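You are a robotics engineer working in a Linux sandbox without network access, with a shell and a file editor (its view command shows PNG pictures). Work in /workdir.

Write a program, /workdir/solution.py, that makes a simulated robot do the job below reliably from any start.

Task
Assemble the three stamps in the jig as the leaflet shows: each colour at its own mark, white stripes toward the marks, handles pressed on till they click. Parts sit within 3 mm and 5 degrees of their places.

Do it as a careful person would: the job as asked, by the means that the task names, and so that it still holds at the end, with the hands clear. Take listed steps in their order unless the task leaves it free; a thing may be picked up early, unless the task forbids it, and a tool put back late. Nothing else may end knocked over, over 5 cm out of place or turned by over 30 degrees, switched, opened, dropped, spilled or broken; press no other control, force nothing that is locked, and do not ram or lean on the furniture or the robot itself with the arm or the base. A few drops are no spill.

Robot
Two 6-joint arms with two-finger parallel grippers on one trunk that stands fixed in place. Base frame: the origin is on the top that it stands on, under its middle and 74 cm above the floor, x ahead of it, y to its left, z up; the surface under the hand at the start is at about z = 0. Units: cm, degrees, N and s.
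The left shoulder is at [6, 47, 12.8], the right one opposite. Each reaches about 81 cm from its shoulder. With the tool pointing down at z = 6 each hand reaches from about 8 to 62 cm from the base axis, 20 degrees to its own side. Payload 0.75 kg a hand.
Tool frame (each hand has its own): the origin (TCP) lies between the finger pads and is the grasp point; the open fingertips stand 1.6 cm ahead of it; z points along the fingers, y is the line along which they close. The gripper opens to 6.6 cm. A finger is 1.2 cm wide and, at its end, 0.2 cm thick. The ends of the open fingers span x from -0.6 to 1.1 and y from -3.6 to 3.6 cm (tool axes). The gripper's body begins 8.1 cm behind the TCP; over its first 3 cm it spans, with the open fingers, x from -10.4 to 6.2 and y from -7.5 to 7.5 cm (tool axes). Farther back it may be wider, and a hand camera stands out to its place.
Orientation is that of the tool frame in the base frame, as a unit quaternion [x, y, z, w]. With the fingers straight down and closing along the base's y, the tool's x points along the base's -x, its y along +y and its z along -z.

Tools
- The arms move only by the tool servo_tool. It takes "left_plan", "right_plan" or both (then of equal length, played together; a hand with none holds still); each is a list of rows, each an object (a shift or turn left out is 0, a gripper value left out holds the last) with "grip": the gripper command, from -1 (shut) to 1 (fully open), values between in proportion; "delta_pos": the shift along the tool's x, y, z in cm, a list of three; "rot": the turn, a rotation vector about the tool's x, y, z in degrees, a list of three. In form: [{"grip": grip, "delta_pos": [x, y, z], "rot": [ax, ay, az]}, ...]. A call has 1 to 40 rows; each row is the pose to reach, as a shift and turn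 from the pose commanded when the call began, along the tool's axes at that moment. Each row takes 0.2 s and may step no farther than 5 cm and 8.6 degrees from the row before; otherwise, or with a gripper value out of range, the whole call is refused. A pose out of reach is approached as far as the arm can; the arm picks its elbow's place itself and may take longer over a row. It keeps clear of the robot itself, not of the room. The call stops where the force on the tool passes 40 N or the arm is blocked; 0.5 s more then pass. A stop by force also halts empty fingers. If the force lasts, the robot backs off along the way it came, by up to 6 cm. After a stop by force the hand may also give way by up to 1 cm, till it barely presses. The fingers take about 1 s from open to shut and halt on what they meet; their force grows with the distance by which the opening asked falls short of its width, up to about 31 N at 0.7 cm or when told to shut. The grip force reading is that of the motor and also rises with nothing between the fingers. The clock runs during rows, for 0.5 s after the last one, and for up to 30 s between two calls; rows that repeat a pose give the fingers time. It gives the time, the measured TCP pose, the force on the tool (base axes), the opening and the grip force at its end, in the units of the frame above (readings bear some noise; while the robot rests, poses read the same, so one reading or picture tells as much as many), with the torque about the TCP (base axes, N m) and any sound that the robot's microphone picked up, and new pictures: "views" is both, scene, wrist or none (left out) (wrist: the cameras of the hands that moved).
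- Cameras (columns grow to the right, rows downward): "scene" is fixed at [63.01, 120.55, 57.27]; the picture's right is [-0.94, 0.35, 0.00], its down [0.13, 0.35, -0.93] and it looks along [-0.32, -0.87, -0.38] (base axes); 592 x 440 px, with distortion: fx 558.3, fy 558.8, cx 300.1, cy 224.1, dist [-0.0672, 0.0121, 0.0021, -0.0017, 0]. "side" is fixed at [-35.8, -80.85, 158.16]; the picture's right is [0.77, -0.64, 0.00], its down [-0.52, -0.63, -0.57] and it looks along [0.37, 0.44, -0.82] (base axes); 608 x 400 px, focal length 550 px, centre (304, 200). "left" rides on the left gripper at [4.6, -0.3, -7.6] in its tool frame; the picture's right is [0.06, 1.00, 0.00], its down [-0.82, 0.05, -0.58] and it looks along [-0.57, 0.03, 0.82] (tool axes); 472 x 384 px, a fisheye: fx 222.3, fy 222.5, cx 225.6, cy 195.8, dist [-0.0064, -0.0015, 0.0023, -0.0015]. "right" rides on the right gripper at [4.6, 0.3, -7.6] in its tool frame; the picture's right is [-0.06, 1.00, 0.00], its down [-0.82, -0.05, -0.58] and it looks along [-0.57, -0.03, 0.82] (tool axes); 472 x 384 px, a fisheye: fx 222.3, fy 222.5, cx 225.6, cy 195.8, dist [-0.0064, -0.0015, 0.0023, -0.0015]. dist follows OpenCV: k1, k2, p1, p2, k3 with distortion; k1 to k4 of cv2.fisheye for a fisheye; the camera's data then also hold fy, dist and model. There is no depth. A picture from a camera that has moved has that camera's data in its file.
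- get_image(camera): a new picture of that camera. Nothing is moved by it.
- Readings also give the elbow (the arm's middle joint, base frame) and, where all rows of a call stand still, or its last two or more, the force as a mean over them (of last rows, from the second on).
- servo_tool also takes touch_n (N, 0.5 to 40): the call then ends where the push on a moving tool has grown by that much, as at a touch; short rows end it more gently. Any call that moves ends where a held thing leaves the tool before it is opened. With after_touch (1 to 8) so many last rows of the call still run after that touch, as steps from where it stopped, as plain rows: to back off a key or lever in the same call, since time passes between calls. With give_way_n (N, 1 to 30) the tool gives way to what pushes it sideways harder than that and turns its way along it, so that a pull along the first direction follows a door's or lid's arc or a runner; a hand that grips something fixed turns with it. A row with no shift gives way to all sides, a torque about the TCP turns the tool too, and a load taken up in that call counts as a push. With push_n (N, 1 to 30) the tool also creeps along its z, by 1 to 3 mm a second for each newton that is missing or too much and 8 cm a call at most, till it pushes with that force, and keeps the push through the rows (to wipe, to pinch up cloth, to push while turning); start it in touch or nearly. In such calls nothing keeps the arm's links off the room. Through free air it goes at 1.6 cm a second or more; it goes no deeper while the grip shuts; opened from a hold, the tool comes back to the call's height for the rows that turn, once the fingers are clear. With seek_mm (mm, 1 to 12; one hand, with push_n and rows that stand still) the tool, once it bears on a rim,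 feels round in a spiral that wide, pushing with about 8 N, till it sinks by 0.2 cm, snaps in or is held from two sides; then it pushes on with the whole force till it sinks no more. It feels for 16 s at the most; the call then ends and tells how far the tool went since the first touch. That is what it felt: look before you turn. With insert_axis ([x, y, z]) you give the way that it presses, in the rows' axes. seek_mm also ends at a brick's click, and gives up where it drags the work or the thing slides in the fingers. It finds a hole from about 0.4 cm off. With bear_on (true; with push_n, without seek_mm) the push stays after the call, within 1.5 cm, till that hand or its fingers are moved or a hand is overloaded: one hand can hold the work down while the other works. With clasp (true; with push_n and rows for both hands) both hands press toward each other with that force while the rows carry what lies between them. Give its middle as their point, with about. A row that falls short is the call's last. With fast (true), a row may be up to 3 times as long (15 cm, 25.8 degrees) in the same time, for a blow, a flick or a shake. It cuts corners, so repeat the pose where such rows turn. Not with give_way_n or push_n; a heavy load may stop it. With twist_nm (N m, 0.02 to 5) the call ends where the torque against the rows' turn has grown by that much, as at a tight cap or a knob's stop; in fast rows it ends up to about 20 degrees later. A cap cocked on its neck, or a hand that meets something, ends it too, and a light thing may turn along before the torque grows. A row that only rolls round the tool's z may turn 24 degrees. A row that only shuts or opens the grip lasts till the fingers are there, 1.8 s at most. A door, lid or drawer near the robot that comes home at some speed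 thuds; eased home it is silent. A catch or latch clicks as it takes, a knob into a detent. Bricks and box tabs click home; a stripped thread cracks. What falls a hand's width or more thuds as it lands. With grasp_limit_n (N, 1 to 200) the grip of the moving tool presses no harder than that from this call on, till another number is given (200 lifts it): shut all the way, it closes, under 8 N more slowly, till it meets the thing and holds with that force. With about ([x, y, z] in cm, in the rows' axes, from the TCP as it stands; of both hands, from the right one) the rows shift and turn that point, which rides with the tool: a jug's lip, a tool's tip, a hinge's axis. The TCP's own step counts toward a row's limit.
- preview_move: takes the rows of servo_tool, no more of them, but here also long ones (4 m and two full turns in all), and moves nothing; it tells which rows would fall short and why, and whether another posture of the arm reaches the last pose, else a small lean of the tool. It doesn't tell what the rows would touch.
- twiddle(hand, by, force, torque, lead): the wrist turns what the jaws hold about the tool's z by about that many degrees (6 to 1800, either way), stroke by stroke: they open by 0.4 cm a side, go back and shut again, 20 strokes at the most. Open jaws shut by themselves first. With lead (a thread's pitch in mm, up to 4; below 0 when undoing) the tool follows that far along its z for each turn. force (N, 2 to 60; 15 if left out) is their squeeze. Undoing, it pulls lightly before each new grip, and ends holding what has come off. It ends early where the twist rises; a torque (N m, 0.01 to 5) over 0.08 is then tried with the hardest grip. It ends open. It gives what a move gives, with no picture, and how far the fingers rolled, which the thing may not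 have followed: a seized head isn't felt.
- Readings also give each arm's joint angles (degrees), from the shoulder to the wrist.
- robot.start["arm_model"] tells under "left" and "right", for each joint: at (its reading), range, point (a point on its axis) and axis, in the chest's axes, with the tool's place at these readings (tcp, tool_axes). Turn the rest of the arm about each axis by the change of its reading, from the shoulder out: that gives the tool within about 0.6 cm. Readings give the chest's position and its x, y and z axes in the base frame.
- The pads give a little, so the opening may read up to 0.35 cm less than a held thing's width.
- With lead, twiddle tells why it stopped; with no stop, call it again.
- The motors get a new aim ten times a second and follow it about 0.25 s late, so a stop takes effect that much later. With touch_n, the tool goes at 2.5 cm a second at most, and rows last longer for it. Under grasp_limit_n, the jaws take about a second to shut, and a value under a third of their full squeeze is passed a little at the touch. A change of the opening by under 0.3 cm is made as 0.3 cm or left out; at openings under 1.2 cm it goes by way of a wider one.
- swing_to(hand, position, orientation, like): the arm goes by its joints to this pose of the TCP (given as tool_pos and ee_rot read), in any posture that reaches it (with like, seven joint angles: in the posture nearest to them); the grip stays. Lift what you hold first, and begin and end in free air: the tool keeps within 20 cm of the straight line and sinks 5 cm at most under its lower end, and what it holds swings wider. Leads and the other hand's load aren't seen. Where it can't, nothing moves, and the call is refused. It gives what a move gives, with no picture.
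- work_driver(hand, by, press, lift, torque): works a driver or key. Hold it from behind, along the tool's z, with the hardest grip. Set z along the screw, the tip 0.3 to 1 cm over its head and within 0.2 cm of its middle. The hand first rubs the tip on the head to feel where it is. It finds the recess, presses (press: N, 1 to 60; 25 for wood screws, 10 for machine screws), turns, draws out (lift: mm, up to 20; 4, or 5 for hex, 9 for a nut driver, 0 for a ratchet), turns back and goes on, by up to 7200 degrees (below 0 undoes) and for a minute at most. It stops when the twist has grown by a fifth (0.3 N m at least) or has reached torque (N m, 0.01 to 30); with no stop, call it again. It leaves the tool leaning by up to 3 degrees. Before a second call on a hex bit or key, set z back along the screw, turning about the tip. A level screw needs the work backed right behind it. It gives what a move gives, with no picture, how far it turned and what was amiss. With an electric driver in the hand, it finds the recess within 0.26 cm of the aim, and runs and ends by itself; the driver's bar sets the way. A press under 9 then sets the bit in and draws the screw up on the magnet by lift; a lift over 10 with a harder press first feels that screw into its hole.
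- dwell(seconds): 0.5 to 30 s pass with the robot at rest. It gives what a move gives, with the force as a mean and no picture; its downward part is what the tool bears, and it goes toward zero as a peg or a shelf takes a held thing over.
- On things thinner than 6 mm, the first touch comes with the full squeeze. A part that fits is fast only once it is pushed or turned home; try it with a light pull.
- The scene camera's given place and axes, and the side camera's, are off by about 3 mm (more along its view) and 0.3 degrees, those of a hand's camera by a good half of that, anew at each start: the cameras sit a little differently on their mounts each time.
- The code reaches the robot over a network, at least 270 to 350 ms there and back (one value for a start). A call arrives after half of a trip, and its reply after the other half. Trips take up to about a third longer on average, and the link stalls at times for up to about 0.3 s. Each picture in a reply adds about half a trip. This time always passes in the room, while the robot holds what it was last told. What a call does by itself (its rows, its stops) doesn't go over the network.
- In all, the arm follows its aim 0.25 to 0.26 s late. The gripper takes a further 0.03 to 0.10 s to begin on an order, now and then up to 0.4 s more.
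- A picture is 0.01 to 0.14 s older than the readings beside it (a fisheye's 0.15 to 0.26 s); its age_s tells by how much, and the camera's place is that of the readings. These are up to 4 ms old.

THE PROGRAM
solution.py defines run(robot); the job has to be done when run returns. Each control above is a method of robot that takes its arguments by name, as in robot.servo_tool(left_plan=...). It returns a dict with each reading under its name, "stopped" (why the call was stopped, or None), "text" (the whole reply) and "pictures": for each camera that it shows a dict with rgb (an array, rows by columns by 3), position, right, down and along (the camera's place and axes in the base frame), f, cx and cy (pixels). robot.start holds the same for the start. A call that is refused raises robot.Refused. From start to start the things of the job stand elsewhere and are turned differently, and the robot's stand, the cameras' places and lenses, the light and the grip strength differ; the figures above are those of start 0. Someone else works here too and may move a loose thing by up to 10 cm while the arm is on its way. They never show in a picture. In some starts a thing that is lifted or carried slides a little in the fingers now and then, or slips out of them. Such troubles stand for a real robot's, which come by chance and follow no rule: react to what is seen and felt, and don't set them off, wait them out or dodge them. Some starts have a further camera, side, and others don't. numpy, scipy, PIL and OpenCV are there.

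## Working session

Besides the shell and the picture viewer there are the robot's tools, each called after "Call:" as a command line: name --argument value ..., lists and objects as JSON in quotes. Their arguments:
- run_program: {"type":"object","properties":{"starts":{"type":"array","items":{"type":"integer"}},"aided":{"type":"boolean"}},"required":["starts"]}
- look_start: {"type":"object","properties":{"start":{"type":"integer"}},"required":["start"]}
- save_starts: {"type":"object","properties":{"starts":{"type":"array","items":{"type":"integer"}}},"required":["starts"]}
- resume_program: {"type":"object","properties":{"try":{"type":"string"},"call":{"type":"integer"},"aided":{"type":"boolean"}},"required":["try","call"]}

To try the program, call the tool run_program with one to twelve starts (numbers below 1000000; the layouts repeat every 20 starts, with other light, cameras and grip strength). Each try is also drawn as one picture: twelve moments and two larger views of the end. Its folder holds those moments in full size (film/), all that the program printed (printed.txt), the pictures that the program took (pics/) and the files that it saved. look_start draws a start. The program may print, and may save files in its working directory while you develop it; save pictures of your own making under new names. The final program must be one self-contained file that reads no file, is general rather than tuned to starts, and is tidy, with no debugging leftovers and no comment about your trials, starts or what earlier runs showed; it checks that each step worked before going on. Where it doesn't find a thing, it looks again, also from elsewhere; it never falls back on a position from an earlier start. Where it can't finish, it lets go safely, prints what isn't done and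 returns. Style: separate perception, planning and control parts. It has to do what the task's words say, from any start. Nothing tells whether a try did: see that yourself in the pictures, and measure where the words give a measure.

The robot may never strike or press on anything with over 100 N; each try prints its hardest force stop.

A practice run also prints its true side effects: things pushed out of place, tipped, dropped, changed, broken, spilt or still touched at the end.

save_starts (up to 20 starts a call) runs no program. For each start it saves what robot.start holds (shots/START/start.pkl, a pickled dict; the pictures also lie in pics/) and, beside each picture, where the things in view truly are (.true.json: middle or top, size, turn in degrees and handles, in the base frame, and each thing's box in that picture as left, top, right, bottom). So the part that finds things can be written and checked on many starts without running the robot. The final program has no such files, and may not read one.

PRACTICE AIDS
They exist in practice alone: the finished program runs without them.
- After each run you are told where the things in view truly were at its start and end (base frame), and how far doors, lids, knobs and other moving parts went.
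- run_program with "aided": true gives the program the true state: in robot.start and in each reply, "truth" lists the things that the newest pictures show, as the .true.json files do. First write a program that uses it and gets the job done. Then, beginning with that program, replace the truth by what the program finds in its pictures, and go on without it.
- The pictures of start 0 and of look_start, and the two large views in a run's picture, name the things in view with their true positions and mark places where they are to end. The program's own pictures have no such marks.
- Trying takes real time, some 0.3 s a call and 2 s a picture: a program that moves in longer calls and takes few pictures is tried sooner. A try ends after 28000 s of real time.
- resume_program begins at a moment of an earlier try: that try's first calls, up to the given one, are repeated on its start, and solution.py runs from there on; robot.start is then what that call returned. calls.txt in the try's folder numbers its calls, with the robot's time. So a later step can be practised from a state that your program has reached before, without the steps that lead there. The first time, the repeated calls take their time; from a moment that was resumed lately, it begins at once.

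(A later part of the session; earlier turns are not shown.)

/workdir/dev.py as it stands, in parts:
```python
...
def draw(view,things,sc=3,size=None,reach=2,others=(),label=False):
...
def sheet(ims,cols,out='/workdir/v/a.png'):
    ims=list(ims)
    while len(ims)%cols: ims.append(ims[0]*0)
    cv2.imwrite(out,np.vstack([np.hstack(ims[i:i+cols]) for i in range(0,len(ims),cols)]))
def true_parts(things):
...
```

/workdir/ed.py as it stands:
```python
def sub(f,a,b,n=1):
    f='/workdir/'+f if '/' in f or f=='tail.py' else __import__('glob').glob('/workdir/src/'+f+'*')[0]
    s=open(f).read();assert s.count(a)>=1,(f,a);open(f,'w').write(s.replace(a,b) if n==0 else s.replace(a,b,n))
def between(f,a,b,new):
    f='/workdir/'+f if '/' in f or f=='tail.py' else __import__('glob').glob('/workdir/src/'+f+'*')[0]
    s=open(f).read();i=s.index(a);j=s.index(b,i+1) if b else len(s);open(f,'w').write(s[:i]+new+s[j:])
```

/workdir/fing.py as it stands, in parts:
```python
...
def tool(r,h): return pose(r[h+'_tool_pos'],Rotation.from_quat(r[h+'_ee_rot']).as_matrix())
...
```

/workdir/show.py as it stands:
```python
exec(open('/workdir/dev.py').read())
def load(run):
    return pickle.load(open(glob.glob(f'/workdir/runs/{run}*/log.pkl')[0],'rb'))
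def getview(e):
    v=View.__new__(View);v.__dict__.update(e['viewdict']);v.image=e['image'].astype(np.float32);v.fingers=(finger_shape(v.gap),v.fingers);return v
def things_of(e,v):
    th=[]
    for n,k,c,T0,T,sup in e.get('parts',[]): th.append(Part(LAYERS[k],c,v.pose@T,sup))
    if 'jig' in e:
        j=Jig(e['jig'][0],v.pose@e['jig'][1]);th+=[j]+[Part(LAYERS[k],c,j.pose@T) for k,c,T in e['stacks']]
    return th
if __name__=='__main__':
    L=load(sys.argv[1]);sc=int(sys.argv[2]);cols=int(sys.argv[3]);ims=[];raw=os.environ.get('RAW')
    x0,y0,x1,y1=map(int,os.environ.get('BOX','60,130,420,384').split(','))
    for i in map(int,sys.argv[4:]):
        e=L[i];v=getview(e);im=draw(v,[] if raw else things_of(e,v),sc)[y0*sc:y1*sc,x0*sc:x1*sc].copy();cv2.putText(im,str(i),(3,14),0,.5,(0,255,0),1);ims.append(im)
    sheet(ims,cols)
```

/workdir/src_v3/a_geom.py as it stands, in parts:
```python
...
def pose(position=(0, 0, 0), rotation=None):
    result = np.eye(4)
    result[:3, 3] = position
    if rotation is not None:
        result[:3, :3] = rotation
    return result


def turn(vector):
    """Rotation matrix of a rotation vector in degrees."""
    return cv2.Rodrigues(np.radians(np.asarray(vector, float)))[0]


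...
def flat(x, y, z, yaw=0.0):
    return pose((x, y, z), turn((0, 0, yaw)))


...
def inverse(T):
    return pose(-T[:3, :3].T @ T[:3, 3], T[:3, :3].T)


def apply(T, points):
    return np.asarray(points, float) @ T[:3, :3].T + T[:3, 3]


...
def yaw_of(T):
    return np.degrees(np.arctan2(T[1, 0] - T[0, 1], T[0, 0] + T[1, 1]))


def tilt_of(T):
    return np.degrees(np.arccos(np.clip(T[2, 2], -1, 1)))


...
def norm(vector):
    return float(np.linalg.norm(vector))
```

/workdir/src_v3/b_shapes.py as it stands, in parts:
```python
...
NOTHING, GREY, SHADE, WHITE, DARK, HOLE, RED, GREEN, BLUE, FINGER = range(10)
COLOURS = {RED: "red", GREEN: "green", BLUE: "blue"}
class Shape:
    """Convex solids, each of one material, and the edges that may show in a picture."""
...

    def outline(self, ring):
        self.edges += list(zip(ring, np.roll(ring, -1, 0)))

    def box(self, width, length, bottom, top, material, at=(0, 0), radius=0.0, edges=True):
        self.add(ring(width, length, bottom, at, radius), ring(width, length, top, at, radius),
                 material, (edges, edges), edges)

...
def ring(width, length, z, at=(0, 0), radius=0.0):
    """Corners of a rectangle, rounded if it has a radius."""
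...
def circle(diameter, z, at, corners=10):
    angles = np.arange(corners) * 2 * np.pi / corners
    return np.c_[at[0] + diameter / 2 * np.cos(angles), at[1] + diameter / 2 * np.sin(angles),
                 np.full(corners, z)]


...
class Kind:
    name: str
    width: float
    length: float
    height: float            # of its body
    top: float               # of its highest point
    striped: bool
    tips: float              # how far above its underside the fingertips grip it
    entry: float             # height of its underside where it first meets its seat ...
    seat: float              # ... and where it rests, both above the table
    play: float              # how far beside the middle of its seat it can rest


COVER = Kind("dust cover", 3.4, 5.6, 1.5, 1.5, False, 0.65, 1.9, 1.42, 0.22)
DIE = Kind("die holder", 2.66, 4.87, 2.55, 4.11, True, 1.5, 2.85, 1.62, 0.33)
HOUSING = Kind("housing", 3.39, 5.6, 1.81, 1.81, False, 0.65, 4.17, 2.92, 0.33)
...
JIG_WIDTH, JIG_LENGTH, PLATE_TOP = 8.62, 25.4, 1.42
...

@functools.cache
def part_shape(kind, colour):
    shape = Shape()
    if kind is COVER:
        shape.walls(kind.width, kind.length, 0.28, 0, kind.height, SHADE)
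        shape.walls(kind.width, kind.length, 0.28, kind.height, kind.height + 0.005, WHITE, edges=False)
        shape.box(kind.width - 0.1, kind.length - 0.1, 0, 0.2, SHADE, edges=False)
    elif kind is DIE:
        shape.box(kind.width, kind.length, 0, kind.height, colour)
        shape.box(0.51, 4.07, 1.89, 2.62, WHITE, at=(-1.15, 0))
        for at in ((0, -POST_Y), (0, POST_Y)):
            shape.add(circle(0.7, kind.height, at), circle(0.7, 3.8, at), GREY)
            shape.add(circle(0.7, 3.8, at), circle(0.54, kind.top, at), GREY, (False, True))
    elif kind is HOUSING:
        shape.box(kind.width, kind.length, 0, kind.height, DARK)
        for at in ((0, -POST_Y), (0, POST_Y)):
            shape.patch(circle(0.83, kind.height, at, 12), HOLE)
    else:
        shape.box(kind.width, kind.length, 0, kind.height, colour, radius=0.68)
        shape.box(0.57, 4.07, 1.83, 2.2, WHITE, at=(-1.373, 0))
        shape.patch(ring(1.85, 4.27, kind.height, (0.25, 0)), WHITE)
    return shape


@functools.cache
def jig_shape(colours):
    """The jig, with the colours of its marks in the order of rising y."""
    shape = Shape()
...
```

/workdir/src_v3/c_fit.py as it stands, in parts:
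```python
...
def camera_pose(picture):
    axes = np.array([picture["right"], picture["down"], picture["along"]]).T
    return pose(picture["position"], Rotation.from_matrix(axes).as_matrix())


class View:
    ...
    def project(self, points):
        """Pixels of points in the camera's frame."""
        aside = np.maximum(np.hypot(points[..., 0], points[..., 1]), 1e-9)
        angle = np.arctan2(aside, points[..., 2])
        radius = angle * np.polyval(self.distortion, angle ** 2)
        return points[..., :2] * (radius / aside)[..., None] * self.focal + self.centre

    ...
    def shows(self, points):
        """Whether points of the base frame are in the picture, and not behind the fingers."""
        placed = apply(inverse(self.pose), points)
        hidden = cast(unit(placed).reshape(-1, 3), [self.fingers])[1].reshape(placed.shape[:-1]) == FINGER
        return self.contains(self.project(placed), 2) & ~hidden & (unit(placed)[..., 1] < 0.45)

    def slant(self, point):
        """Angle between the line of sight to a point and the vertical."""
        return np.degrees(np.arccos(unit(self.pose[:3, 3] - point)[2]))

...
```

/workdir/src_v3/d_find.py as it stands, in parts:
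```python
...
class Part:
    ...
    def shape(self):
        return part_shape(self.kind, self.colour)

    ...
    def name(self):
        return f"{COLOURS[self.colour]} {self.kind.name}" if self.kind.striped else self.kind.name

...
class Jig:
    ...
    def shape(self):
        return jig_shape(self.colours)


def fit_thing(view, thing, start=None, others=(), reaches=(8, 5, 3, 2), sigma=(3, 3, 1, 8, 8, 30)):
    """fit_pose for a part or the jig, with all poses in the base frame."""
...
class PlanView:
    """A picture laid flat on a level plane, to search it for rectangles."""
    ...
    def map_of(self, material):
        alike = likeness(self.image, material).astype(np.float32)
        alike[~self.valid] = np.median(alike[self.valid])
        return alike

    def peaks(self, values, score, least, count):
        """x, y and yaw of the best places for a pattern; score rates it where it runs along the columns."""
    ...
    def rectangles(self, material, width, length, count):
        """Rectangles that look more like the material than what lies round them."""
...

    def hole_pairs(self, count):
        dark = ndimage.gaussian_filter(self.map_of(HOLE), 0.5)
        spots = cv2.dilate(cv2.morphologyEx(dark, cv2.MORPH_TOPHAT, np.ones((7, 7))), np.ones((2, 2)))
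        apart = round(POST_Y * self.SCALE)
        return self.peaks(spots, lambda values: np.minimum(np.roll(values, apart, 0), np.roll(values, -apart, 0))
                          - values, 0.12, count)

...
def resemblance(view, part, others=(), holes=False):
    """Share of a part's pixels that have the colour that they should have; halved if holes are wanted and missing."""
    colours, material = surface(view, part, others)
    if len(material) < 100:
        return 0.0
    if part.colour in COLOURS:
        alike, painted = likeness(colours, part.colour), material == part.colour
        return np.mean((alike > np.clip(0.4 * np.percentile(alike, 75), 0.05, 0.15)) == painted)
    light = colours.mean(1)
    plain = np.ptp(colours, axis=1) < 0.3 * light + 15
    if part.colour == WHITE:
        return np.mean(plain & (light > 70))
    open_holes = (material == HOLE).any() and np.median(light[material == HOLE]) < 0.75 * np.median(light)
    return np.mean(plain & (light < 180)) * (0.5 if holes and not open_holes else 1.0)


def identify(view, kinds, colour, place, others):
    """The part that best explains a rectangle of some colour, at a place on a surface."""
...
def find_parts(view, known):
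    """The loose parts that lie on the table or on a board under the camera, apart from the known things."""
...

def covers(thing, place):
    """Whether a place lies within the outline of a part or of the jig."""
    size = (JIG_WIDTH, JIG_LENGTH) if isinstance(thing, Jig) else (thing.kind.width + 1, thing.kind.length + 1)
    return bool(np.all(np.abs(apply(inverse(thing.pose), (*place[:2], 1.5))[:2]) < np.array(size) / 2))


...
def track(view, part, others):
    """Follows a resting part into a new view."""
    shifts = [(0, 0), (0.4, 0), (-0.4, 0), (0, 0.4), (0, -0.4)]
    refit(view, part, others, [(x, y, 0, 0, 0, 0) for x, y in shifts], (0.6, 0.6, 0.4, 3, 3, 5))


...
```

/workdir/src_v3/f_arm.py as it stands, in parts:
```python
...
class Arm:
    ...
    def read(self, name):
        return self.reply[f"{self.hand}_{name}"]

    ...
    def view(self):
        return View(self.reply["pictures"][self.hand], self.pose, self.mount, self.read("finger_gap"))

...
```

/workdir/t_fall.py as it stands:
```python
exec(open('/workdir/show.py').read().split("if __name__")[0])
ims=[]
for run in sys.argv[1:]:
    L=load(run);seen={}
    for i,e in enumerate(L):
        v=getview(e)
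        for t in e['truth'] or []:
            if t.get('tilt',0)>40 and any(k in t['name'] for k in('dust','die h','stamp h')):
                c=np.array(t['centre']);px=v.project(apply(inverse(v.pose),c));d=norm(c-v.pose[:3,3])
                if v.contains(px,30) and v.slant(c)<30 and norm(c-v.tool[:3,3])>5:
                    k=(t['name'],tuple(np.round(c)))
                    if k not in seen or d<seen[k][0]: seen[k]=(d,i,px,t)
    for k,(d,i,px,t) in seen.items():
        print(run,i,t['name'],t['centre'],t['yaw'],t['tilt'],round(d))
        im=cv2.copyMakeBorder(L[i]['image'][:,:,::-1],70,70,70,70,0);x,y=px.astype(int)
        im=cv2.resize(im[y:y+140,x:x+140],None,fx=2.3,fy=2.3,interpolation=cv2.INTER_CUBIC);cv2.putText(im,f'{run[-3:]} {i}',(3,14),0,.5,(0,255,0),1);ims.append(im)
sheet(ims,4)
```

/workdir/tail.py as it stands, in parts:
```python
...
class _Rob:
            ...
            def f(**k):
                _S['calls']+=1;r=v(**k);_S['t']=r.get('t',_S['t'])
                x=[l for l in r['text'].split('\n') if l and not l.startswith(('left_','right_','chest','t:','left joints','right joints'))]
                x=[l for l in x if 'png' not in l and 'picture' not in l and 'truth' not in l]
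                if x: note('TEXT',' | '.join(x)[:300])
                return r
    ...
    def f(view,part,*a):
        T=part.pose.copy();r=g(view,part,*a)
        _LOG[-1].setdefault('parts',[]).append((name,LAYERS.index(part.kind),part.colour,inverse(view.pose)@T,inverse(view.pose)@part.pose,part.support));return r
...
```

Call:
run_program --starts '[200,203,205,208]' --aided true

```text
start 200: the program ran to its end; ended at 608 s after 265 calls; force stops 0; side effects: none; picture: runs/027_start200/film.png
truly, at the start (base frame, cm): dust cover middle [25.3, 32.7, 1.4], turned -131.0 degrees; red die holder middle [49.5, 40.3, 2.7], turned -143.0 degrees; stamp housing middle [15.6, -21.9, 0.9], turned -144.0 degrees; dust cover middle [39.6, 19.8, 1.3], turned 172.0 degrees; blue die holder middle [38.3, 39.0, 2.7], turned -24.0 degrees; stamp housing middle [43.9, -41.3, 1.5], turned -146.0 degrees; dust cover middle [27.4, 19.9, 1.3], turned 77.0 degrees; green die holder middle [9.2, 26.2, 2.1], turned 50.0 degrees; stamp housing middle [44.2, -15.8, 1.5], turned 73.0 degrees; red stamp handle middle [42.3, -26.8, 1.7], turned 122.0 degrees; blue stamp handle middle [18.2, -29.1, 1.5], turned -158.0 degrees; green stamp handle middle [34.0, -25.7, 1.7], turned -94.0 degrees; stamp jig middle [34.0, 2.0, 1.0], turned -90.0 degrees; handle board middle [35.0, -28.5, 0.3], turned -90.0 degrees; stamp leaflet middle [61.0, 2.0, 13.3], turned -90.0 degrees; cover board middle [35.0, 32.5, 0.3], turned -90.0 degrees
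truly, at the end (base frame, cm): dust cover middle [20.8, 2.0, 0.8], turned 43.0 degrees; red die holder middle [14.7, 4.1, 1.3], turned 13.0 degrees; stamp housing middle [16.4, -4.8, 0.9], turned 33.0 degrees; dust cover middle [41.5, 19.4, 1.3], turned 56.0 degrees; blue die holder middle [51.2, 49.7, 2.1], turned 65.0 degrees; stamp housing middle [43.9, -41.3, 1.5], turned -146.0 degrees; dust cover middle [20.8, 7.5, 0.8], turned 168.0 degrees; green die holder middle [23.8, 28.1, 1.9], turned -106.0 degrees; stamp housing middle [40.7, -13.0, 1.6], turned -71.0 degrees; red stamp handle middle [19.6, -9.0, 1.1], turned 162.0 degrees; blue stamp handle middle [12.7, -33.2, 1.1], turned -54.0 degrees; green stamp handle middle [41.0, -29.7, 1.7], turned -121.0 degrees; handle board middle [35.0, -28.5, 0.3], turned -90.0 degrees; cover board middle [35.0, 32.5, 0.3], turned -90.0 degrees; printed yellow t-shirt middle [32.1, 56.3, 3.2], its own corners (two of the hem, then the upper outer ends) [[32.5, 48.4, 0.1], [31.7, 55.6, 0.1], [41.9, 61.2, 0.1], [24.4, 50.8, 0.1]], the middle of its top edge [34.3, 64.7, 0.5], 20% lying open; stamp jig middle [34.0, 2.0, 1.0], turned -90.0 degrees
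The green stamp is not done, it lacks: dust cover, die holder, housing, handle. The blue stamp is not done, it lacks: dust cover, die holder, housing, handle. The red stamp is not done, it lacks: dust cover, die holder, housing, handle. 1 troubles
calls 265 pics 68 cpu 28

start 203: the program ran to its end; ended at 650 s after 282 calls; force stops 0; side effects: none; picture: runs/027_start203/film.png
truly, at the start (base frame, cm): dust cover middle [7.7, 18.5, 0.8], turned -40.0 degrees; red die holder middle [38.0, 21.1, 2.7], turned -158.0 degrees; stamp housing middle [26.8, -27.6, 1.5], turned 7.0 degrees; dust cover middle [35.5, 11.9, 1.4], turned -133.0 degrees; blue die holder middle [28.8, 19.3, 2.7], turned -80.0 degrees; stamp housing middle [35.8, -31.4, 1.5], turned 45.0 degrees; dust cover middle [45.9, 19.9, 1.4], turned -109.0 degrees; green die holder middle [16.0, 31.8, 2.1], turned -70.0 degrees; stamp housing middle [34.2, -40.1, 1.5], turned -129.0 degrees; red stamp handle middle [50.8, -50.7, 1.4], turned 177.0 degrees; blue stamp handle middle [21.1, -46.9, 1.7], turned 172.0 degrees; green stamp handle middle [33.4, -48.5, 1.7], turned 21.0 degrees; cover board middle [35.0, 22.5, 0.3], turned -90.0 degrees; stamp jig middle [34.0, -8.0, 1.0], turned -90.0 degrees; handle board middle [33.6, -39.1, 0.3], turned -93.0 degrees; stamp leaflet middle [61.0, -8.0, 13.3], turned -90.0 degrees
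truly, at the end (base frame, cm): 
The green stamp is not done, it lacks: dust cover, die holder, housing, handle. The blue stamp is not done, it lacks: dust cover, die holder, housing, handle. The red stamp is not done, it lacks: dust cover, die holder, housing, handle. 1 troubles
calls 282 pics 70 cpu 30

start 205: the program ran to its end; ended at 652 s after 283 calls; force stops 0; side effects: none; picture: runs/027_start205/film.png
truly, at the start (base frame, cm): dust cover middle [6.1, 22.9, 0.8], turned 53.0 degrees; red die holder middle [30.8, 30.5, 2.7], turned -147.0 degrees; stamp housing middle [22.2, -31.3, 1.5], turned 38.0 degrees; dust cover middle [31.4, 14.3, 1.2], turned 102.0 degrees; blue die holder middle [35.4, 24.3, 2.7], turned 20.0 degrees; stamp housing middle [31.3, -46.5, 1.4], turned -129.0 degrees; dust cover middle [42.5, 25.9, 1.4], turned -169.0 degrees; green die holder middle [19.1, 34.2, 2.5], turned 102.0 degrees; stamp housing middle [30.7, -22.5, 1.5], turned 147.0 degrees; red stamp handle middle [51.0, -35.7, 1.6], turned 47.0 degrees; blue stamp handle middle [22.8, -42.9, 1.7], turned 101.0 degrees; green stamp handle middle [40.7, -40.7, 1.7], turned -23.0 degrees; stamp jig middle [34.0, -3.0, 1.0], turned -90.0 degrees; cover board middle [35.0, 27.5, 0.3], turned -90.0 degrees; stamp leaflet middle [61.4, -3.4, 13.3], turned -90.0 degrees; handle board middle [35.0, -33.5, 0.3], turned -90.0 degrees
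truly, at the end (base frame, cm): 
The green stamp is not done, it lacks: dust cover, die holder, housing, handle. The blue stamp is not done, it lacks: dust cover, die holder, housing, handle. The red stamp is not done, it lacks: dust cover, die holder, housing, handle. 0 troubles
calls 283 pics 71 cpu 27

start 208: the program ran to its end; ended at 396 s after 184 calls; force stops 0; side effects: stamp housing1 is still touched; picture: runs/027_start208/film.png
truly, at the start (base frame, cm): dust cover middle [22.9, 28.3, 1.4], turned -114.0 degrees; red die holder middle [29.8, 47.2, 2.7], turned -35.0 degrees; stamp housing middle [18.2, -19.1, 1.3], turned -61.0 degrees; dust cover middle [46.1, 32.8, 1.4], turned 128.0 degrees; blue die holder middle [38.7, 30.6, 2.7], turned 162.0 degrees; stamp housing middle [42.0, -12.9, 1.5], turned 87.0 degrees; dust cover middle [50.6, 43.6, 1.2], turned 118.0 degrees; green die holder middle [18.6, 43.8, 2.4], turned 93.0 degrees; stamp housing middle [34.0, -10.1, 1.4], turned -102.0 degrees; red stamp handle middle [39.0, -35.4, 1.7], turned 163.0 degrees; blue stamp handle middle [16.4, -30.1, 1.1], turned 80.0 degrees; green stamp handle middle [36.4, -27.0, 1.7], turned 34.0 degrees; stamp jig middle [34.0, 7.0, 1.0], turned -90.0 degrees; cover board middle [35.0, 37.5, 0.3], turned -90.0 degrees; printed yellow t-shirt middle [32.1, 61.3, 3.2], its own corners (two of the hem, then the upper outer ends) [[32.5, 53.4, 0.1], [31.7, 60.6, 0.1], [41.9, 66.2, 0.1], [24.4, 55.8, 0.1]], the middle of its top edge [34.3, 69.7, 0.5], 20% lying open; handle board middle [35.0, -23.5, 0.3], turned -90.0 degrees
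truly, at the end (base frame, cm): dust cover middle [25.2, 7.2, 0.8], turned 60.0 degrees; red die holder middle [29.8, 47.2, 2.7], turned -35.0 degrees; stamp housing middle [10.1, -12.1, 0.9], turned 23.0 degrees; dust cover middle [17.7, 14.8, 0.8], turned -70.0 degrees; blue die holder middle [33.2, 34.4, 1.9], turned -76.0 degrees; stamp housing middle [42.3, -11.9, 8.7], turned -79.0 degrees; dust cover middle [50.6, 43.6, 1.2], turned 118.0 degrees; green die holder middle [18.6, 43.8, 2.4], turned 93.0 degrees; stamp housing middle [34.0, -10.1, 1.4], turned -102.0 degrees; red stamp handle middle [17.7, -4.1, 1.1], turned -86.0 degrees; blue stamp handle middle [16.4, -30.1, 1.1], turned 80.0 degrees; green stamp handle middle [36.4, -27.0, 1.7], turned 34.0 degrees; handle board middle [35.0, -23.5, 0.3], turned -90.0 degrees; cover board middle [35.0, 37.5, 0.3], turned -90.0 degrees; stamp jig middle [34.0, 7.0, 1.0], turned -90.0 degrees; stamp leaflet middle [61.5, 10.2, 13.3], turned -89.0 degrees
The green stamp is not done, it lacks: dust cover, die holder, housing, handle. The blue stamp is not done, it lacks: dust cover, die holder, housing, handle. The red stamp is not done, it lacks: dust cover, die holder, housing, handle. 45 troubles
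calls 184 pics 38 cpu 23
```

```bash
cd /workdir; grep -v TRUTH runs/027_start208/notes.txt | awk '/TROUBLE/{n++} n>=0' | cut -c1-260 | grep -n -m14 -B3 -E "TROUBLE" | head -50; python t_fall.py 027_start200 027_start203 027_start205 027_start208
```

```text
12-c128 p32 DROPPED housing [19 -14]
13-c142 p37 at grasp [-0.05 0.06 0.00 0.17 -0.02 0.07] 0.84
14-c147 p37 TEXT right hand out of reach, approached as far as the arm can: row 5 (row 5: joint 5 at its end (1 is at the shoulder); short by 0.1 cm and 4.0 degrees)
15:c147 p37 TROUBLE the arm fell short [41.71 -12.57 9.67]
16:c149 p37 TROUBLE the right arm can't reach [ 43.3 -11.   10.4] [43.00 -11.26 7.46]
17:c150 p37 TROUBLE the right arm can't reach [ 43.3 -11.   10.4] [43.01 -11.24 9.52]
18:c151 p37 TROUBLE the right arm can't reach [ 43.3 -11.   10.4] [43.00 -11.24 9.53]
19:c152 p37 TROUBLE the right arm can't reach [ 43.3 -11.   10.4] [43.00 -11.24 9.53]
20:c152 p37 TROUBLE the right arm can't reach [ 43.3 -11.   10.4] [43.00 -11.24 9.53]
21:c153 p37 TROUBLE the right arm can't reach [ 43.3 -11.   10.4] [43.01 -11.24 9.53]
22:c154 p37 TROUBLE the right arm can't reach [ 43.3 -11.   10.4] [43.01 -11.23 9.53]
23:c155 p37 TROUBLE the right arm can't reach [ 43.3 -11.   10.4] [43.01 -11.23 9.53]
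24:c156 p37 TROUBLE the right arm can't reach [ 43.3 -11.   10.4] [43.01 -11.23 9.52]
25:c156 p37 TROUBLE the right arm can't reach [ 43.3 -11.   10.4] [43.01 -11.23 9.52]
26:c157 p37 TROUBLE the right arm can't reach [ 43.3 -11.   10.4] [43.01 -11.23 9.52]
27:c158 p37 TROUBLE the right arm can't reach [ 43.3 -11.   10.4] [43.02 -11.23 9.52]
28:c159 p37 TROUBLE the right arm can't reach [ 43.3 -11.   10.4] [43.02 -11.23 9.51]
027_start200 31 red die holder [14.7, 4.1, 1.3] 13.0 90 24
027_start200 52 green die holder [23.8, 28.1, 1.9] -106.0 90 18
027_start203 18 green stamp handle [8.3, -5.2, 1.1] -103.0 180 24
027_start205 14 red die holder [25.9, -1.8, 1.3] -20.0 90 19
027_start205 28 blue stamp handle [22.2, -8.4, 1.6] 99.0 90 23
027_start208 29 blue die holder [33.2, 34.4, 1.9] -76.0 90 17
027_start208 33 stamp housing [10.1, -12.1, 0.9] 23.0 180 24
```

View /workdir/v/a.png

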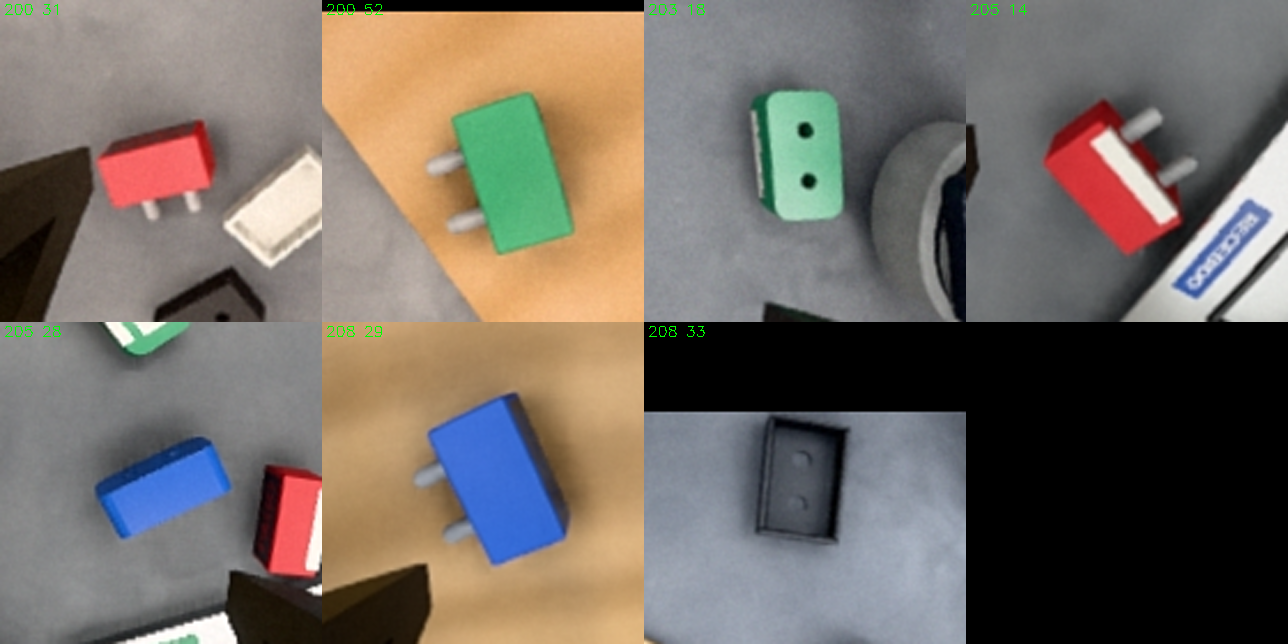

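```bash
cd /workdir; cat > t_mast.py <<'E'
exec(open('/workdir/show.py').read().split("if __name__")[0])
L=load('027_start203');e=L[18];v=getview(e);im=cv2.resize(e['image'][:,:,::-1],None,fx=1.3,fy=1.3)
def dr(im,proj):
    for r,z,c in ((7,0,(0,0,255)),(7,4,(0,255,255)),(3,10,(0,255,0)),(3,30,(255,0,0))):
        for p in proj(circle(2*r,z,(0,0),40)): cv2.circle(im,tuple(np.round(p).astype(int)),1,c,-1)
dr(im,lambda P:1.3*v.project(apply(inverse(v.pose),P)))
s=pickle.load(open('shots/0/start.pkl','rb'))['pictures']['side'];im2=np.ascontiguousarray(s['rgb'][:,:,::-1])
def pj(P):
    q=apply(inverse(camera_pose(s)),P);return q[:,:2]/q[:,2:]*s['f']+(s['cx'],s['cy'])
dr(im2,pj);im2=cv2.resize(im2[100:400,120:480],(600,im.shape[0]))
cv2.imwrite('v/a.png',np.hstack([im,im2]))
E
python t_mast.py
```

```text
(no output)
```

View /workdir/v/a.png

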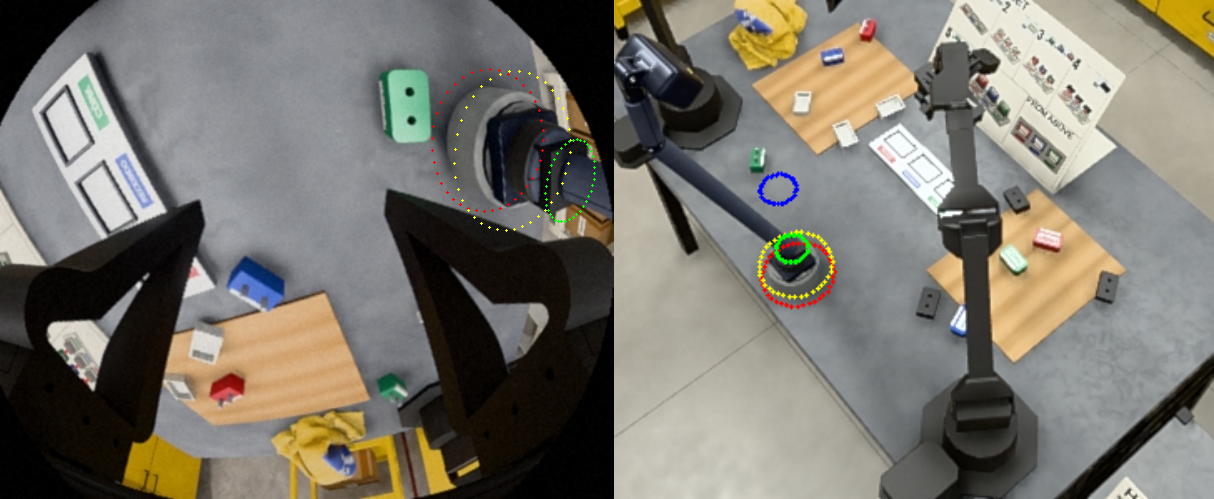

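```bash
cd /workdir; python - <<'E'
from ed import *
# ---- shapes
sub('b','''    def outline(self, ring):
''','''    def moved(self, T):
        shape = Shape()
        for normals, offsets, material, middle, radius in self.solids:
            normals = normals @ T[:3, :3].T
            shape.solids.append((normals, offsets + normals @ T[:3, 3], material, apply(T, middle), radius))
        shape.edges = list(apply(T, self.edges))
        return shape

    def outline(self, ring):
''')
sub('b','''    entry: float             # height of its underside where it first meets its seat ...
    seat: float              # ... and where it rests, both above the table
    play: float              # how far beside the middle of its seat it can rest
''','''    entry: float = 0.0       # height of its underside where it first meets its seat ...
    seat: float = 0.0        # ... and where it rests, both above the table
    play: float = 0.0        # how far beside the middle of its seat it can rest
    fallen: "Kind" = None    # a part that does not stand upright is a kind of its own: what it really is, ...
    spin: int = 0            # ... how far it is turned about its z, ...
    tip: int = 0             # ... and then tipped about y

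    @property
    def upright(self):
        return self.fallen or self

    @property
    def frame(self):
        """The upright part's frame in this kind's."""
        rotation = turn((0, self.tip, 0)) @ turn((0, 0, self.spin))
        return pose((0, 0, self.height / 2), rotation) @ pose((0, 0, -self.upright.height / 2))
''')
sub('b','''@functools.cache
def part_shape(kind, colour):
    shape = Shape()
    if kind is COVER:
''','''@functools.cache
def tipped(kind, spin, tip):
    """The kind of a part that lies on its side or end (tip 90), or upside down (180)."""
    if not tip:
        return kind
    width, length, height = np.abs(turn((0, tip, 0)) @ turn((0, 0, spin))) @ (kind.width, kind.length, kind.height)
    return Kind(f"fallen {kind.name}", width, length, height, height, kind.striped and tip == 90, height / 2 - 0.15,
                fallen=kind, spin=spin, tip=tip)


def fallen_kinds(kind):
    sides = [tipped(kind, spin, 90) for spin in ((0, 180, 90, -90) if kind.striped else (0, 90))]
    return sides if kind is DIE else [*sides, tipped(kind, 0, 180)]


@functools.cache
def part_shape(kind, colour):
    shape = Shape()
    if kind.fallen is COVER:
        shape.box(kind.width, kind.length, 0, kind.height, SHADE)
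        shape.box(kind.width, kind.length, kind.height, kind.height + 0.005, WHITE, edges=False)
    elif kind.fallen is HOUSING:
        shape.box(kind.width, kind.length, 0, kind.height, DARK)
    elif kind.fallen:
        shape = part_shape(kind.fallen, colour).moved(kind.frame)
    elif kind is COVER:
''')
# ---- perception
sub('d','if self.kind.striped else self.kind.name','if self.colour in COLOURS else self.kind.name')
sub('d','''    if part.colour == WHITE:
        return np.mean(plain & (light > 70))
    open_holes = (material == HOLE).any() and np.median(light[material == HOLE]) < 0.75 * np.median(light)
    return np.mean(plain & (light < 180)) * (0.5 if holes and not open_holes else 1.0)
''','''    if part.colour == WHITE:
        face = light[material == WHITE] if part.kind.fallen else ()
        even = np.mean(np.abs(face - np.median(face)) < 0.03 * np.median(face) + 3) if len(face) else 1.0
        return np.mean(plain & (light > 70)) * even
    open_holes = (material == HOLE).any() and np.median(light[material == HOLE]) < 0.75 * np.median(light)
    return np.mean(plain & (light < 180)) * (0.5 if holes and part.kind is HOUSING and not open_holes else 1.0)
''')
sub('d','''def covers(thing, place):
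''','''def with_fallen(view, parts, dropped, jig, built):
    """Adds parts like a dropped one that lie on a side or upside down; they replace what explains them worse."""
    def others(place):
        return [jig, *built, *(part for part in parts if not covers(part, place))]

    def trials():
        if dropped.kind.fallen and view.shows(dropped.middle):
            expected = Part(dropped.kind, dropped.colour, dropped.pose)
            track(view, expected, others(expected.middle))
            yield expected, 0.1
        for kind in fallen_kinds(dropped.kind.upright):
            for x, y, yaw in PlanView(view, kind.height + 0.5).rectangles(dropped.colour, kind.width, kind.length, 3):
                place = flat(x, y, PLATE_TOP if covers(jig, (x, y)) else 0, yaw)
                if norm(dropped.middle[:2] - (x, y)) < 25 and not any(covers(part, (x, y)) for part in built):
                    yield identify(view, (kind,), dropped.colour, place, others((x, y))), 0.0

    ratings = {part: part.support + 0.15 for part in parts}
    for part, favour in trials():
        rivals = [rival for rival in parts if covers(rival, part.middle) or covers(part, rival.middle)]
        ratings[part] = part.support + favour
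        if ratings[part] > max([0.6, *(ratings[rival] for rival in rivals)]):
            parts = [other for other in parts if other not in rivals] + [part]
    return parts


def covers(thing, place):
''')
E
cat > t_fal2.py <<'E'
exec(open('/workdir/show.py').read().split("if __name__")[0])
import multiprocessing as mp
def work(a):
    run,i=a;L=load(run);e=L[i];v=getview(e);tp=true_parts(e['truth'] or [])
    jt=[t for x in L for t in x['truth'] or [] if 'jig' in t['name']][0]
    jig=Jig((GREEN,BLUE,RED),flat(*jt['centre'][:2],0));out=[];t0=time.process_time()
    parts=[p for p in find_parts(v,[jig]) if p.support>0.45]
    for t in tp:
        if v.slant(t.middle)>33 or not v.shows(apply(t.pose,ring(4,6,1))).all() or norm(t.middle-v.tool[:3,3])<5 or covers(jig,t.middle): continue
        if MODE=='f' and t.tilt<40: continue
        r=with_fallen(v,parts,t,jig,[])
        m=[p for p in r if norm(p.middle[:2]-t.middle[:2])<3];u=[p for p in parts if norm(p.middle[:2]-t.middle[:2])<3]
        ghosts=[(p.name,p.middle,p.support) for p in r if p.kind.fallen and not any(norm(p.middle[:2]-q.middle[:2])<3 and q.tilt>40 and q.kind is p.kind.upright for q in tp)]
        out.append((run,i,t.name,t.tilt,round(v.slant(t.middle)),[(p.name,p.kind.spin,p.kind.tip,round(p.support,2),round(yaw_of(p.pose)),round(tilt_of(p.pose))) for p in m],[round(p.support,2) for p in u],ghosts))
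    return out
MODE=sys.argv[1];jobs=[]
for run in sys.argv[2:]:
    L=load(run);jobs+=[(run,i) for i,e in enumerate(L) if i>1 and e['reading'][2,3]>11 and 'parts' not in e and 'jig' not in e and e['truth']]
with mp.Pool(os.cpu_count()) as P: R=sum(P.map(work,jobs,1),[])
for r in R:
    if r[3]>=40 or r[7] or any(m[2] for m in r[5]): print(*r)
print(len(R),'cases',sum(r[3]<40 for r in R),'upright')
E
nproc; time OMP_NUM_THREADS=1 python t_fal2.py f 027_start200 027_start203 027_start205 027_start208 022_start162 022_start178 2>&1 | sed 's/np.float64//g;s/_start//' | cut -c1-220 | tail -50
```

```text
2
027200 31 red die holder 90 23 [('red fallen die holder', 180, 90, (0.97), -77, 1)] [(0.51)] []
027200 51 green die holder 90 8 [('green fallen die holder', 180, 90, (0.88), 165, 4)] [] []
027200 52 green die holder 90 8 [('green fallen die holder', 180, 90, (0.9), 165, 1)] [] []
027203 18 green handle 180 22 [('green fallen handle', 0, 180, (0.92), 166, 6)] [(0.54)] []
027205 13 red die holder 90 27 [('red fallen die holder', 0, 90, (0.9), 72, 2)] [(0.53)] []
027205 23 red die holder 90 27 [('red die holder', 0, 0, (0.87), -105, 1)] [(0.87)] []
027205 28 blue handle 90 16 [('blue fallen handle', 180, 90, (1.0), 14, 1)] [] []
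027208 28 blue die holder 90 13 [('blue fallen die holder', 180, 90, (0.87), -166, 1)] [(0.5)] []
022162 107 housing 90 21 [] [] []
022162 109 housing 90 23 [] [] []
022162 133 housing 90 24 [] [] [('fallen housing', array([33.91,  3.05,  2.78]), (0.6690485292662428))]
022162 137 housing 90 25 [] [] []
022162 148 housing 90 3 [] [] [('fallen housing', array([33.08, -4.97,  4.26]), (0.7315455705948196)), ('fallen housing', array([33.88,  3.  ,  3.25]), (0.9014553634882695))]
022162 149 housing 90 24 [] [] [('fallen housing', array([32.7 ,  3.08,  4.2 ]), (0.8437566577663539))]
022162 151 housing 90 24 [] [] []
022178 22 dust cover 173 25 [] [] []
16 cases 0 upright
real	1m34.719s
user	3m4.794s
sys	0m2.140s
```

```bash
cd /workdir; cat > t_fal3.py <<'E'
exec(open('/workdir/show.py').read().split("if __name__")[0])
ims=[]
for a in sys.argv[1:]:
    run,i=a.split(':');L=load(run);e=L[int(i)];v=getview(e);tp=true_parts(e['truth'] or [])
    jt=[t for x in L for t in x['truth'] or [] if 'jig' in t['name']][0]
    jig=Jig((GREEN,BLUE,RED),flat(*jt['centre'][:2],0))
    t=min([t for t in tp if t.tilt>40] or tp,key=lambda t:v.slant(t.middle));print(a,t.name,t.middle,yaw_of(t.pose),t.tilt);best=[]
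    for kind in fallen_kinds(t.kind):
        for x,y,yaw in PlanView(v,kind.height+.5).rectangles(t.colour,kind.width,kind.length,3):
            if norm(t.middle[:2]-(x,y))<4:
                p=identify(v,(kind,),t.colour,flat(x,y,PLATE_TOP if covers(jig,(x,y)) else 0,yaw),[jig]);f=fit_thing(v,p,None,[jig],(2,))
                print('  ',kind.spin,kind.tip,np.array([x,y,yaw]),'->',p.middle,round(yaw_of(p.pose)),round(tilt_of(p.pose)),'sup %.2f edge %.2f amount %.1f res %.2f'%(p.support,f.support,f.amount,resemblance(v,p,[jig])));best.append(p)
    ims.append(draw(v,[max(best,key=lambda p:p.support)] if best else [t],2,(160,160)))
sheet(ims,4)
E
python t_fal3.py 022_start162:107 022_start162:109 022_start162:137 022_start162:148 022_start178:22 022_start178:40 027_start205:23 027_start208:33
```

```text
022_start162:107 housing [26.2  3.   1.7] -167.00000000000003 90
   0 90 [24.19  3.43 20.  ] -> [24.29  3.66  2.02] 14 14 sup 0.33 edge 0.43 amount 10.1 res 1.00
   90 90 [ 23.44   3.68 170.  ] -> [23.72  3.71  3.22] -167 14 sup 0.31 edge 0.48 amount 8.6 res 1.00
   0 180 [24.44  3.68  0.  ] -> [24.    3.22  0.93] 13 14 sup 0.33 edge 0.41 amount 10.5 res 1.00
022_start162:109 housing [26.2  3.   1.7] -167.00000000000003 90
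   0 180 [ 28.42   1.28 150.  ] -> [29.27  1.68  1.49] 161 16 sup 0.06 edge 0.24 amount 5.5 res 0.83
022_start162:137 housing [26.2  3.   1.7] -167.00000000000003 90
   0 180 [27.63  0.68 50.  ] -> [28.33  0.88  1.1 ] 66 17 sup 0.05 edge 0.22 amount 3.7 res 0.94
022_start162:148 housing [26.2  3.   1.7] -167.00000000000003 90
022_start178:22 dust cover [31.2 12.7  1.1] 180.0 173
   0 90 [ 30.1   11.43 160.  ] -> [30.87 11.87  2.11] 175 4 sup 0.52 edge 0.63 amount 11.6 res 0.92
   90 90 [29.1   9.93 50.  ] -> [29.52  9.95  3.06] 40 18 sup 0.09 edge 0.37 amount 3.6 res 0.83
   90 90 [ 29.1   13.18 120.  ] -> [29.29 13.06  3.23] 119 14 sup 0.12 edge 0.37 amount 5.5 res 0.69
   0 180 [31.1   9.93 40.  ] -> [31.36 10.25  1.47] 25 15 sup 0.10 edge 0.37 amount 4.0 res 0.84
022_start178:40 dust cover [21.   0.7  4.7] -179.0 178
   0 90 [22.    1.85 90.  ] -> [21.86  1.84  2.5 ] 89 4 sup 0.29 edge 0.40 amount 15.0 res 0.70
   0 90 [22.  -2.9 90. ] -> [21.84 -2.91  1.98] 91 15 sup 0.01 edge 0.22 amount 2.3 res 0.29
   90 90 [21.   2.1 90. ] -> [21.11  1.96  3.24] 91 5 sup 0.70 edge 0.85 amount 14.0 res 0.83
   0 180 [21.5   0.85 90.  ] -> [21.46  0.69  0.96] 90 4 sup 0.43 edge 0.60 amount 15.8 res 0.71
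027_start205:23 red die holder [25.9  -1.8   0.52] 70.0 90
   0 90 [25.25 -3.16 80.  ] -> [25.76 -1.89  0.79] 75 2 sup 0.97 edge 1.00 amount 16.3 res 0.97
   180 90 [25.25 -3.16 80.  ] -> [25.46 -2.45  1.35] 74 21 sup 0.59 edge 0.00 amount 0.0 res 0.97
   90 90 [ 23.5   -3.91 140.  ] -> [24.09 -3.35  2.55] 162 13 sup 0.08 edge 0.30 amount 5.4 res 0.62
   -90 90 [ 23.5   -3.91 140.  ] -> [24.14 -3.34  2.49] -19 14 sup 0.10 edge 0.38 amount 7.2 res 0.51
027_start208:33 housing [ 10.1 -12.1   0.9] 113.0 180
   0 90 [ 10.41 -11.77 120.  ] -> [ 10.17 -12.82   2.61] 117 20 sup 0.85 edge 0.84 amount 16.6 res 1.00
   90 90 [  9.91 -13.27   0.  ] -> [  9.49 -13.11   2.63] -7 14 sup 0.07 edge 0.24 amount 3.6 res 1.00
   0 180 [ 10.41 -12.52 120.  ] -> [ 10.01 -12.7    1.11] 117 1 sup 0.76 edge 0.90 amount 17.9 res 1.00
```

View /workdir/v/a.png

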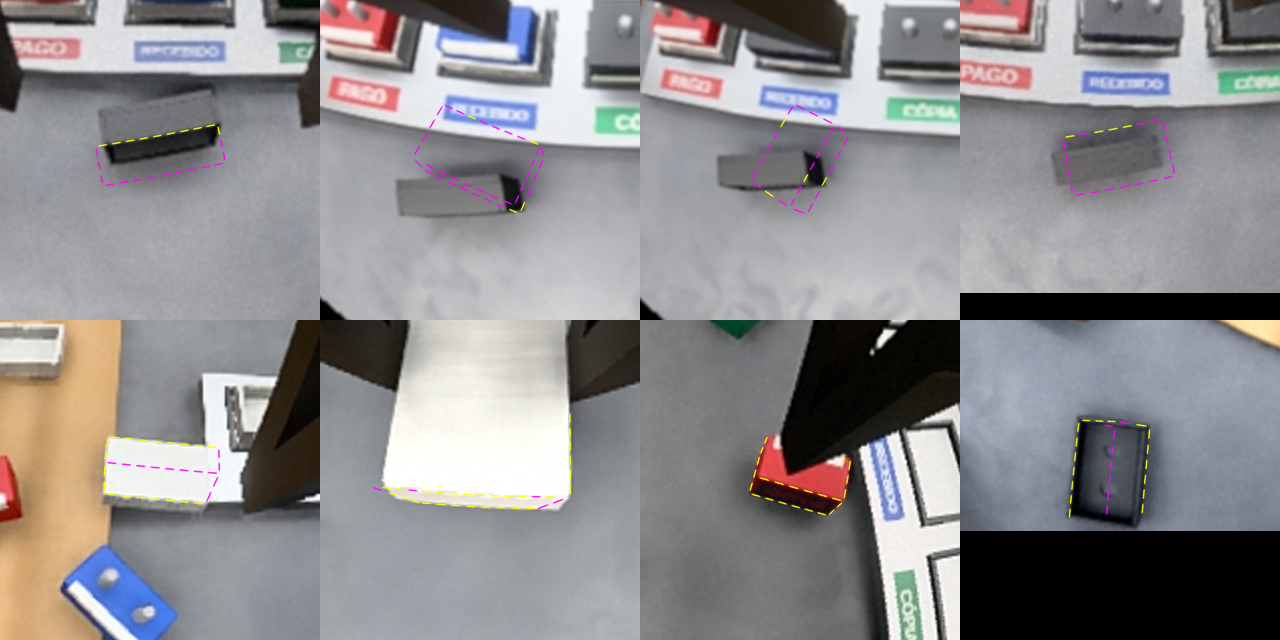

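```bash
cd /workdir; python - <<'E'
from ed import *
sub('d','''    def hole_pairs(self, count):
''','''    def outlines(self, colour, width, length, count):
        """Rectangles of about some colour that have edges all round, however faint."""
        across, along = (round(self.SCALE * side / 2) for side in (width, length))
        alike = self.map_of(colour)
        inside = np.clip((alike - np.median(alike)) / 0.05, 0, 1)

        def edginess(values):
            sides = []
            for axis, half, size in ((1, across, (1, 2 * along - 1)), (0, along, (2 * across - 1, 1))):
                slope = np.clip(np.roll(values[..., 0], 1, axis) - np.roll(values[..., 0], -1, axis), -0.1, 0.1)
                edge = ndimage.maximum_filter1d(np.abs(cv2.blur(slope, size)), 3, axis)
                sides += [np.roll(edge, side * half, axis) for side in (-1, 1)]
            return (np.mean(sides, 0) + np.min(sides, 0)) * cv2.blur(values[..., 1], (2 * across - 1, 2 * along - 1))

        return self.peaks(np.dstack([alike, inside]), edginess, 0.03, count)

    def hole_pairs(self, count):
''')
sub('d','.rectangles(dropped.colour, kind.width, kind.length, 3):','.outlines(dropped.colour, kind.width, kind.length, 4):')
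sub('d','ratings[part] = part.support + favour','ratings[part] = part.support + favour - 0.007 * tilt_of(part.pose)')
sub('d','max([0.6, *(','max([0.55, *(')
E
sed -i 's/\.rectangles(t.colour,kind.width,kind.length,3)/.outlines(t.colour,kind.width,kind.length,4)/' t_fal3.py
python t_fal3.py 022_start162:107 022_start162:109 022_start162:137 022_start162:148 022_start178:22 022_start178:38 022_start178:42 027_start208:33
```

```text
022_start162:107 housing [26.2  3.   1.7] -167.00000000000003 90
   0 90 [24.19  3.43 10.  ] -> [24.38  3.15  2.14] 14 14 sup 0.38 edge 0.46 amount 10.7 res 1.00
   90 90 [22.94  3.68  0.  ] -> [23.09  3.82  3.12] 14 0 sup 0.21 edge 0.35 amount 7.9 res 1.00
   0 180 [25.44  3.68 10.  ] -> [26.28  3.91  1.35] 14 17 sup 0.51 edge 0.52 amount 12.3 res 1.00
022_start162:109 housing [26.2  3.   1.7] -167.00000000000003 90
   0 90 [27.17  2.28 10.  ] -> [27.12  2.67  1.39] 10 2 sup 0.76 edge 0.76 amount 17.0 res 1.00
   0 180 [27.67  3.03  0.  ] -> [27.87  3.02  1.66] 10 7 sup 0.52 edge 0.60 amount 13.8 res 1.00
022_start162:137 housing [26.2  3.   1.7] -167.00000000000003 90
   0 90 [27.38  1.93 10.  ] -> [27.26  2.54  1.37] 9 1 sup 0.80 edge 0.80 amount 16.6 res 1.00
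   0 180 [27.63  2.93  0.  ] -> [27.94  2.76  1.97] 7 10 sup 0.45 edge 0.58 amount 10.3 res 1.00
022_start162:148 housing [26.2  3.   1.7] -167.00000000000003 90
   0 90 [26.17  3.65 10.  ] -> [26.45  3.69  2.28] 14 19 sup 0.57 edge 0.57 amount 13.1 res 1.00
   90 90 [27.67  4.15 10.  ] -> [27.98  4.33  3.11] 2 4 sup 0.07 edge 0.00 amount 0.0 res 1.00
   0 180 [26.17  3.65 20.  ] -> [26.28  3.76  1.88] 23 1 sup 0.12 edge 0.26 amount 5.8 res 1.00
022_start178:22 dust cover [31.2 12.7  1.1] 180.0 173
   0 90 [31.1   8.93 80.  ] -> [30.97  8.98  3.5 ] 89 7 sup 0.13 edge 0.41 amount 5.4 res 0.76
   0 90 [30.1  12.18 10.  ] -> [30.43 12.12  1.36] 26 13 sup 0.08 edge 0.26 amount 4.1 res 0.84
   90 90 [ 29.6    9.68 100.  ] -> [29.39  9.92  3.61] 91 10 sup 0.14 edge 0.43 amount 5.0 res 0.84
   90 90 [ 29.1   12.93 130.  ] -> [29.19 13.06  2.72] 131 5 sup 0.15 edge 0.38 amount 5.5 res 0.91
   0 180 [31.1  11.93  0.  ] -> [31.24 12.02  0.94] -3 4 sup 0.77 edge 0.79 amount 13.6 res 0.92
022_start178:38 dust cover [31.2 12.7  1.1] 180.0 173
   0 90 [31.02 12.33  0.  ] -> [30.59 12.28  1.99] -1 2 sup 0.38 edge 0.48 amount 16.5 res 0.80
   90 90 [31.27 13.58  0.  ] -> [32.01 13.46  3.09] -3 8 sup 0.53 edge 0.54 amount 14.9 res 0.96
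   0 180 [31.27 12.33  0.  ] -> [31.32 12.19  0.99] -2 6 sup 0.94 edge 0.98 amount 31.4 res 0.96
022_start178:42 dust cover [21.1  0.4  0.8] -178.00000000000003 180
   0 90 [ 22.46   0.86 170.  ] -> [22.47  0.94  1.79] -177 11 sup 0.31 edge 0.37 amount 12.9 res 0.81
   90 90 [23.21  0.61  0.  ] -> [22.91  0.59  3.15] 4 13 sup 0.83 edge 0.76 amount 15.9 res 0.96
   0 180 [21.46  0.36  0.  ] -> [21.29  0.34  0.87] 3 1 sup 0.91 edge 0.98 amount 24.9 res 0.93
027_start208:33 housing [ 10.1 -12.1   0.9] 113.0 180
   0 90 [ 11.16 -13.02 130.  ] -> [ 10.6  -13.16   1.97] 117 2 sup 0.33 edge 0.53 amount 10.4 res 1.00
   90 90 [ 11.66 -13.02 110.  ] -> [ 11.42 -12.69   3.07] 117 12 sup 0.50 edge 0.54 amount 11.9 res 1.00
   0 180 [ 10.66 -12.77 120.  ] -> [  9.86 -12.42  -0.2 ] 117 2 sup 0.90 edge 0.91 amount 19.1 res 1.00
```

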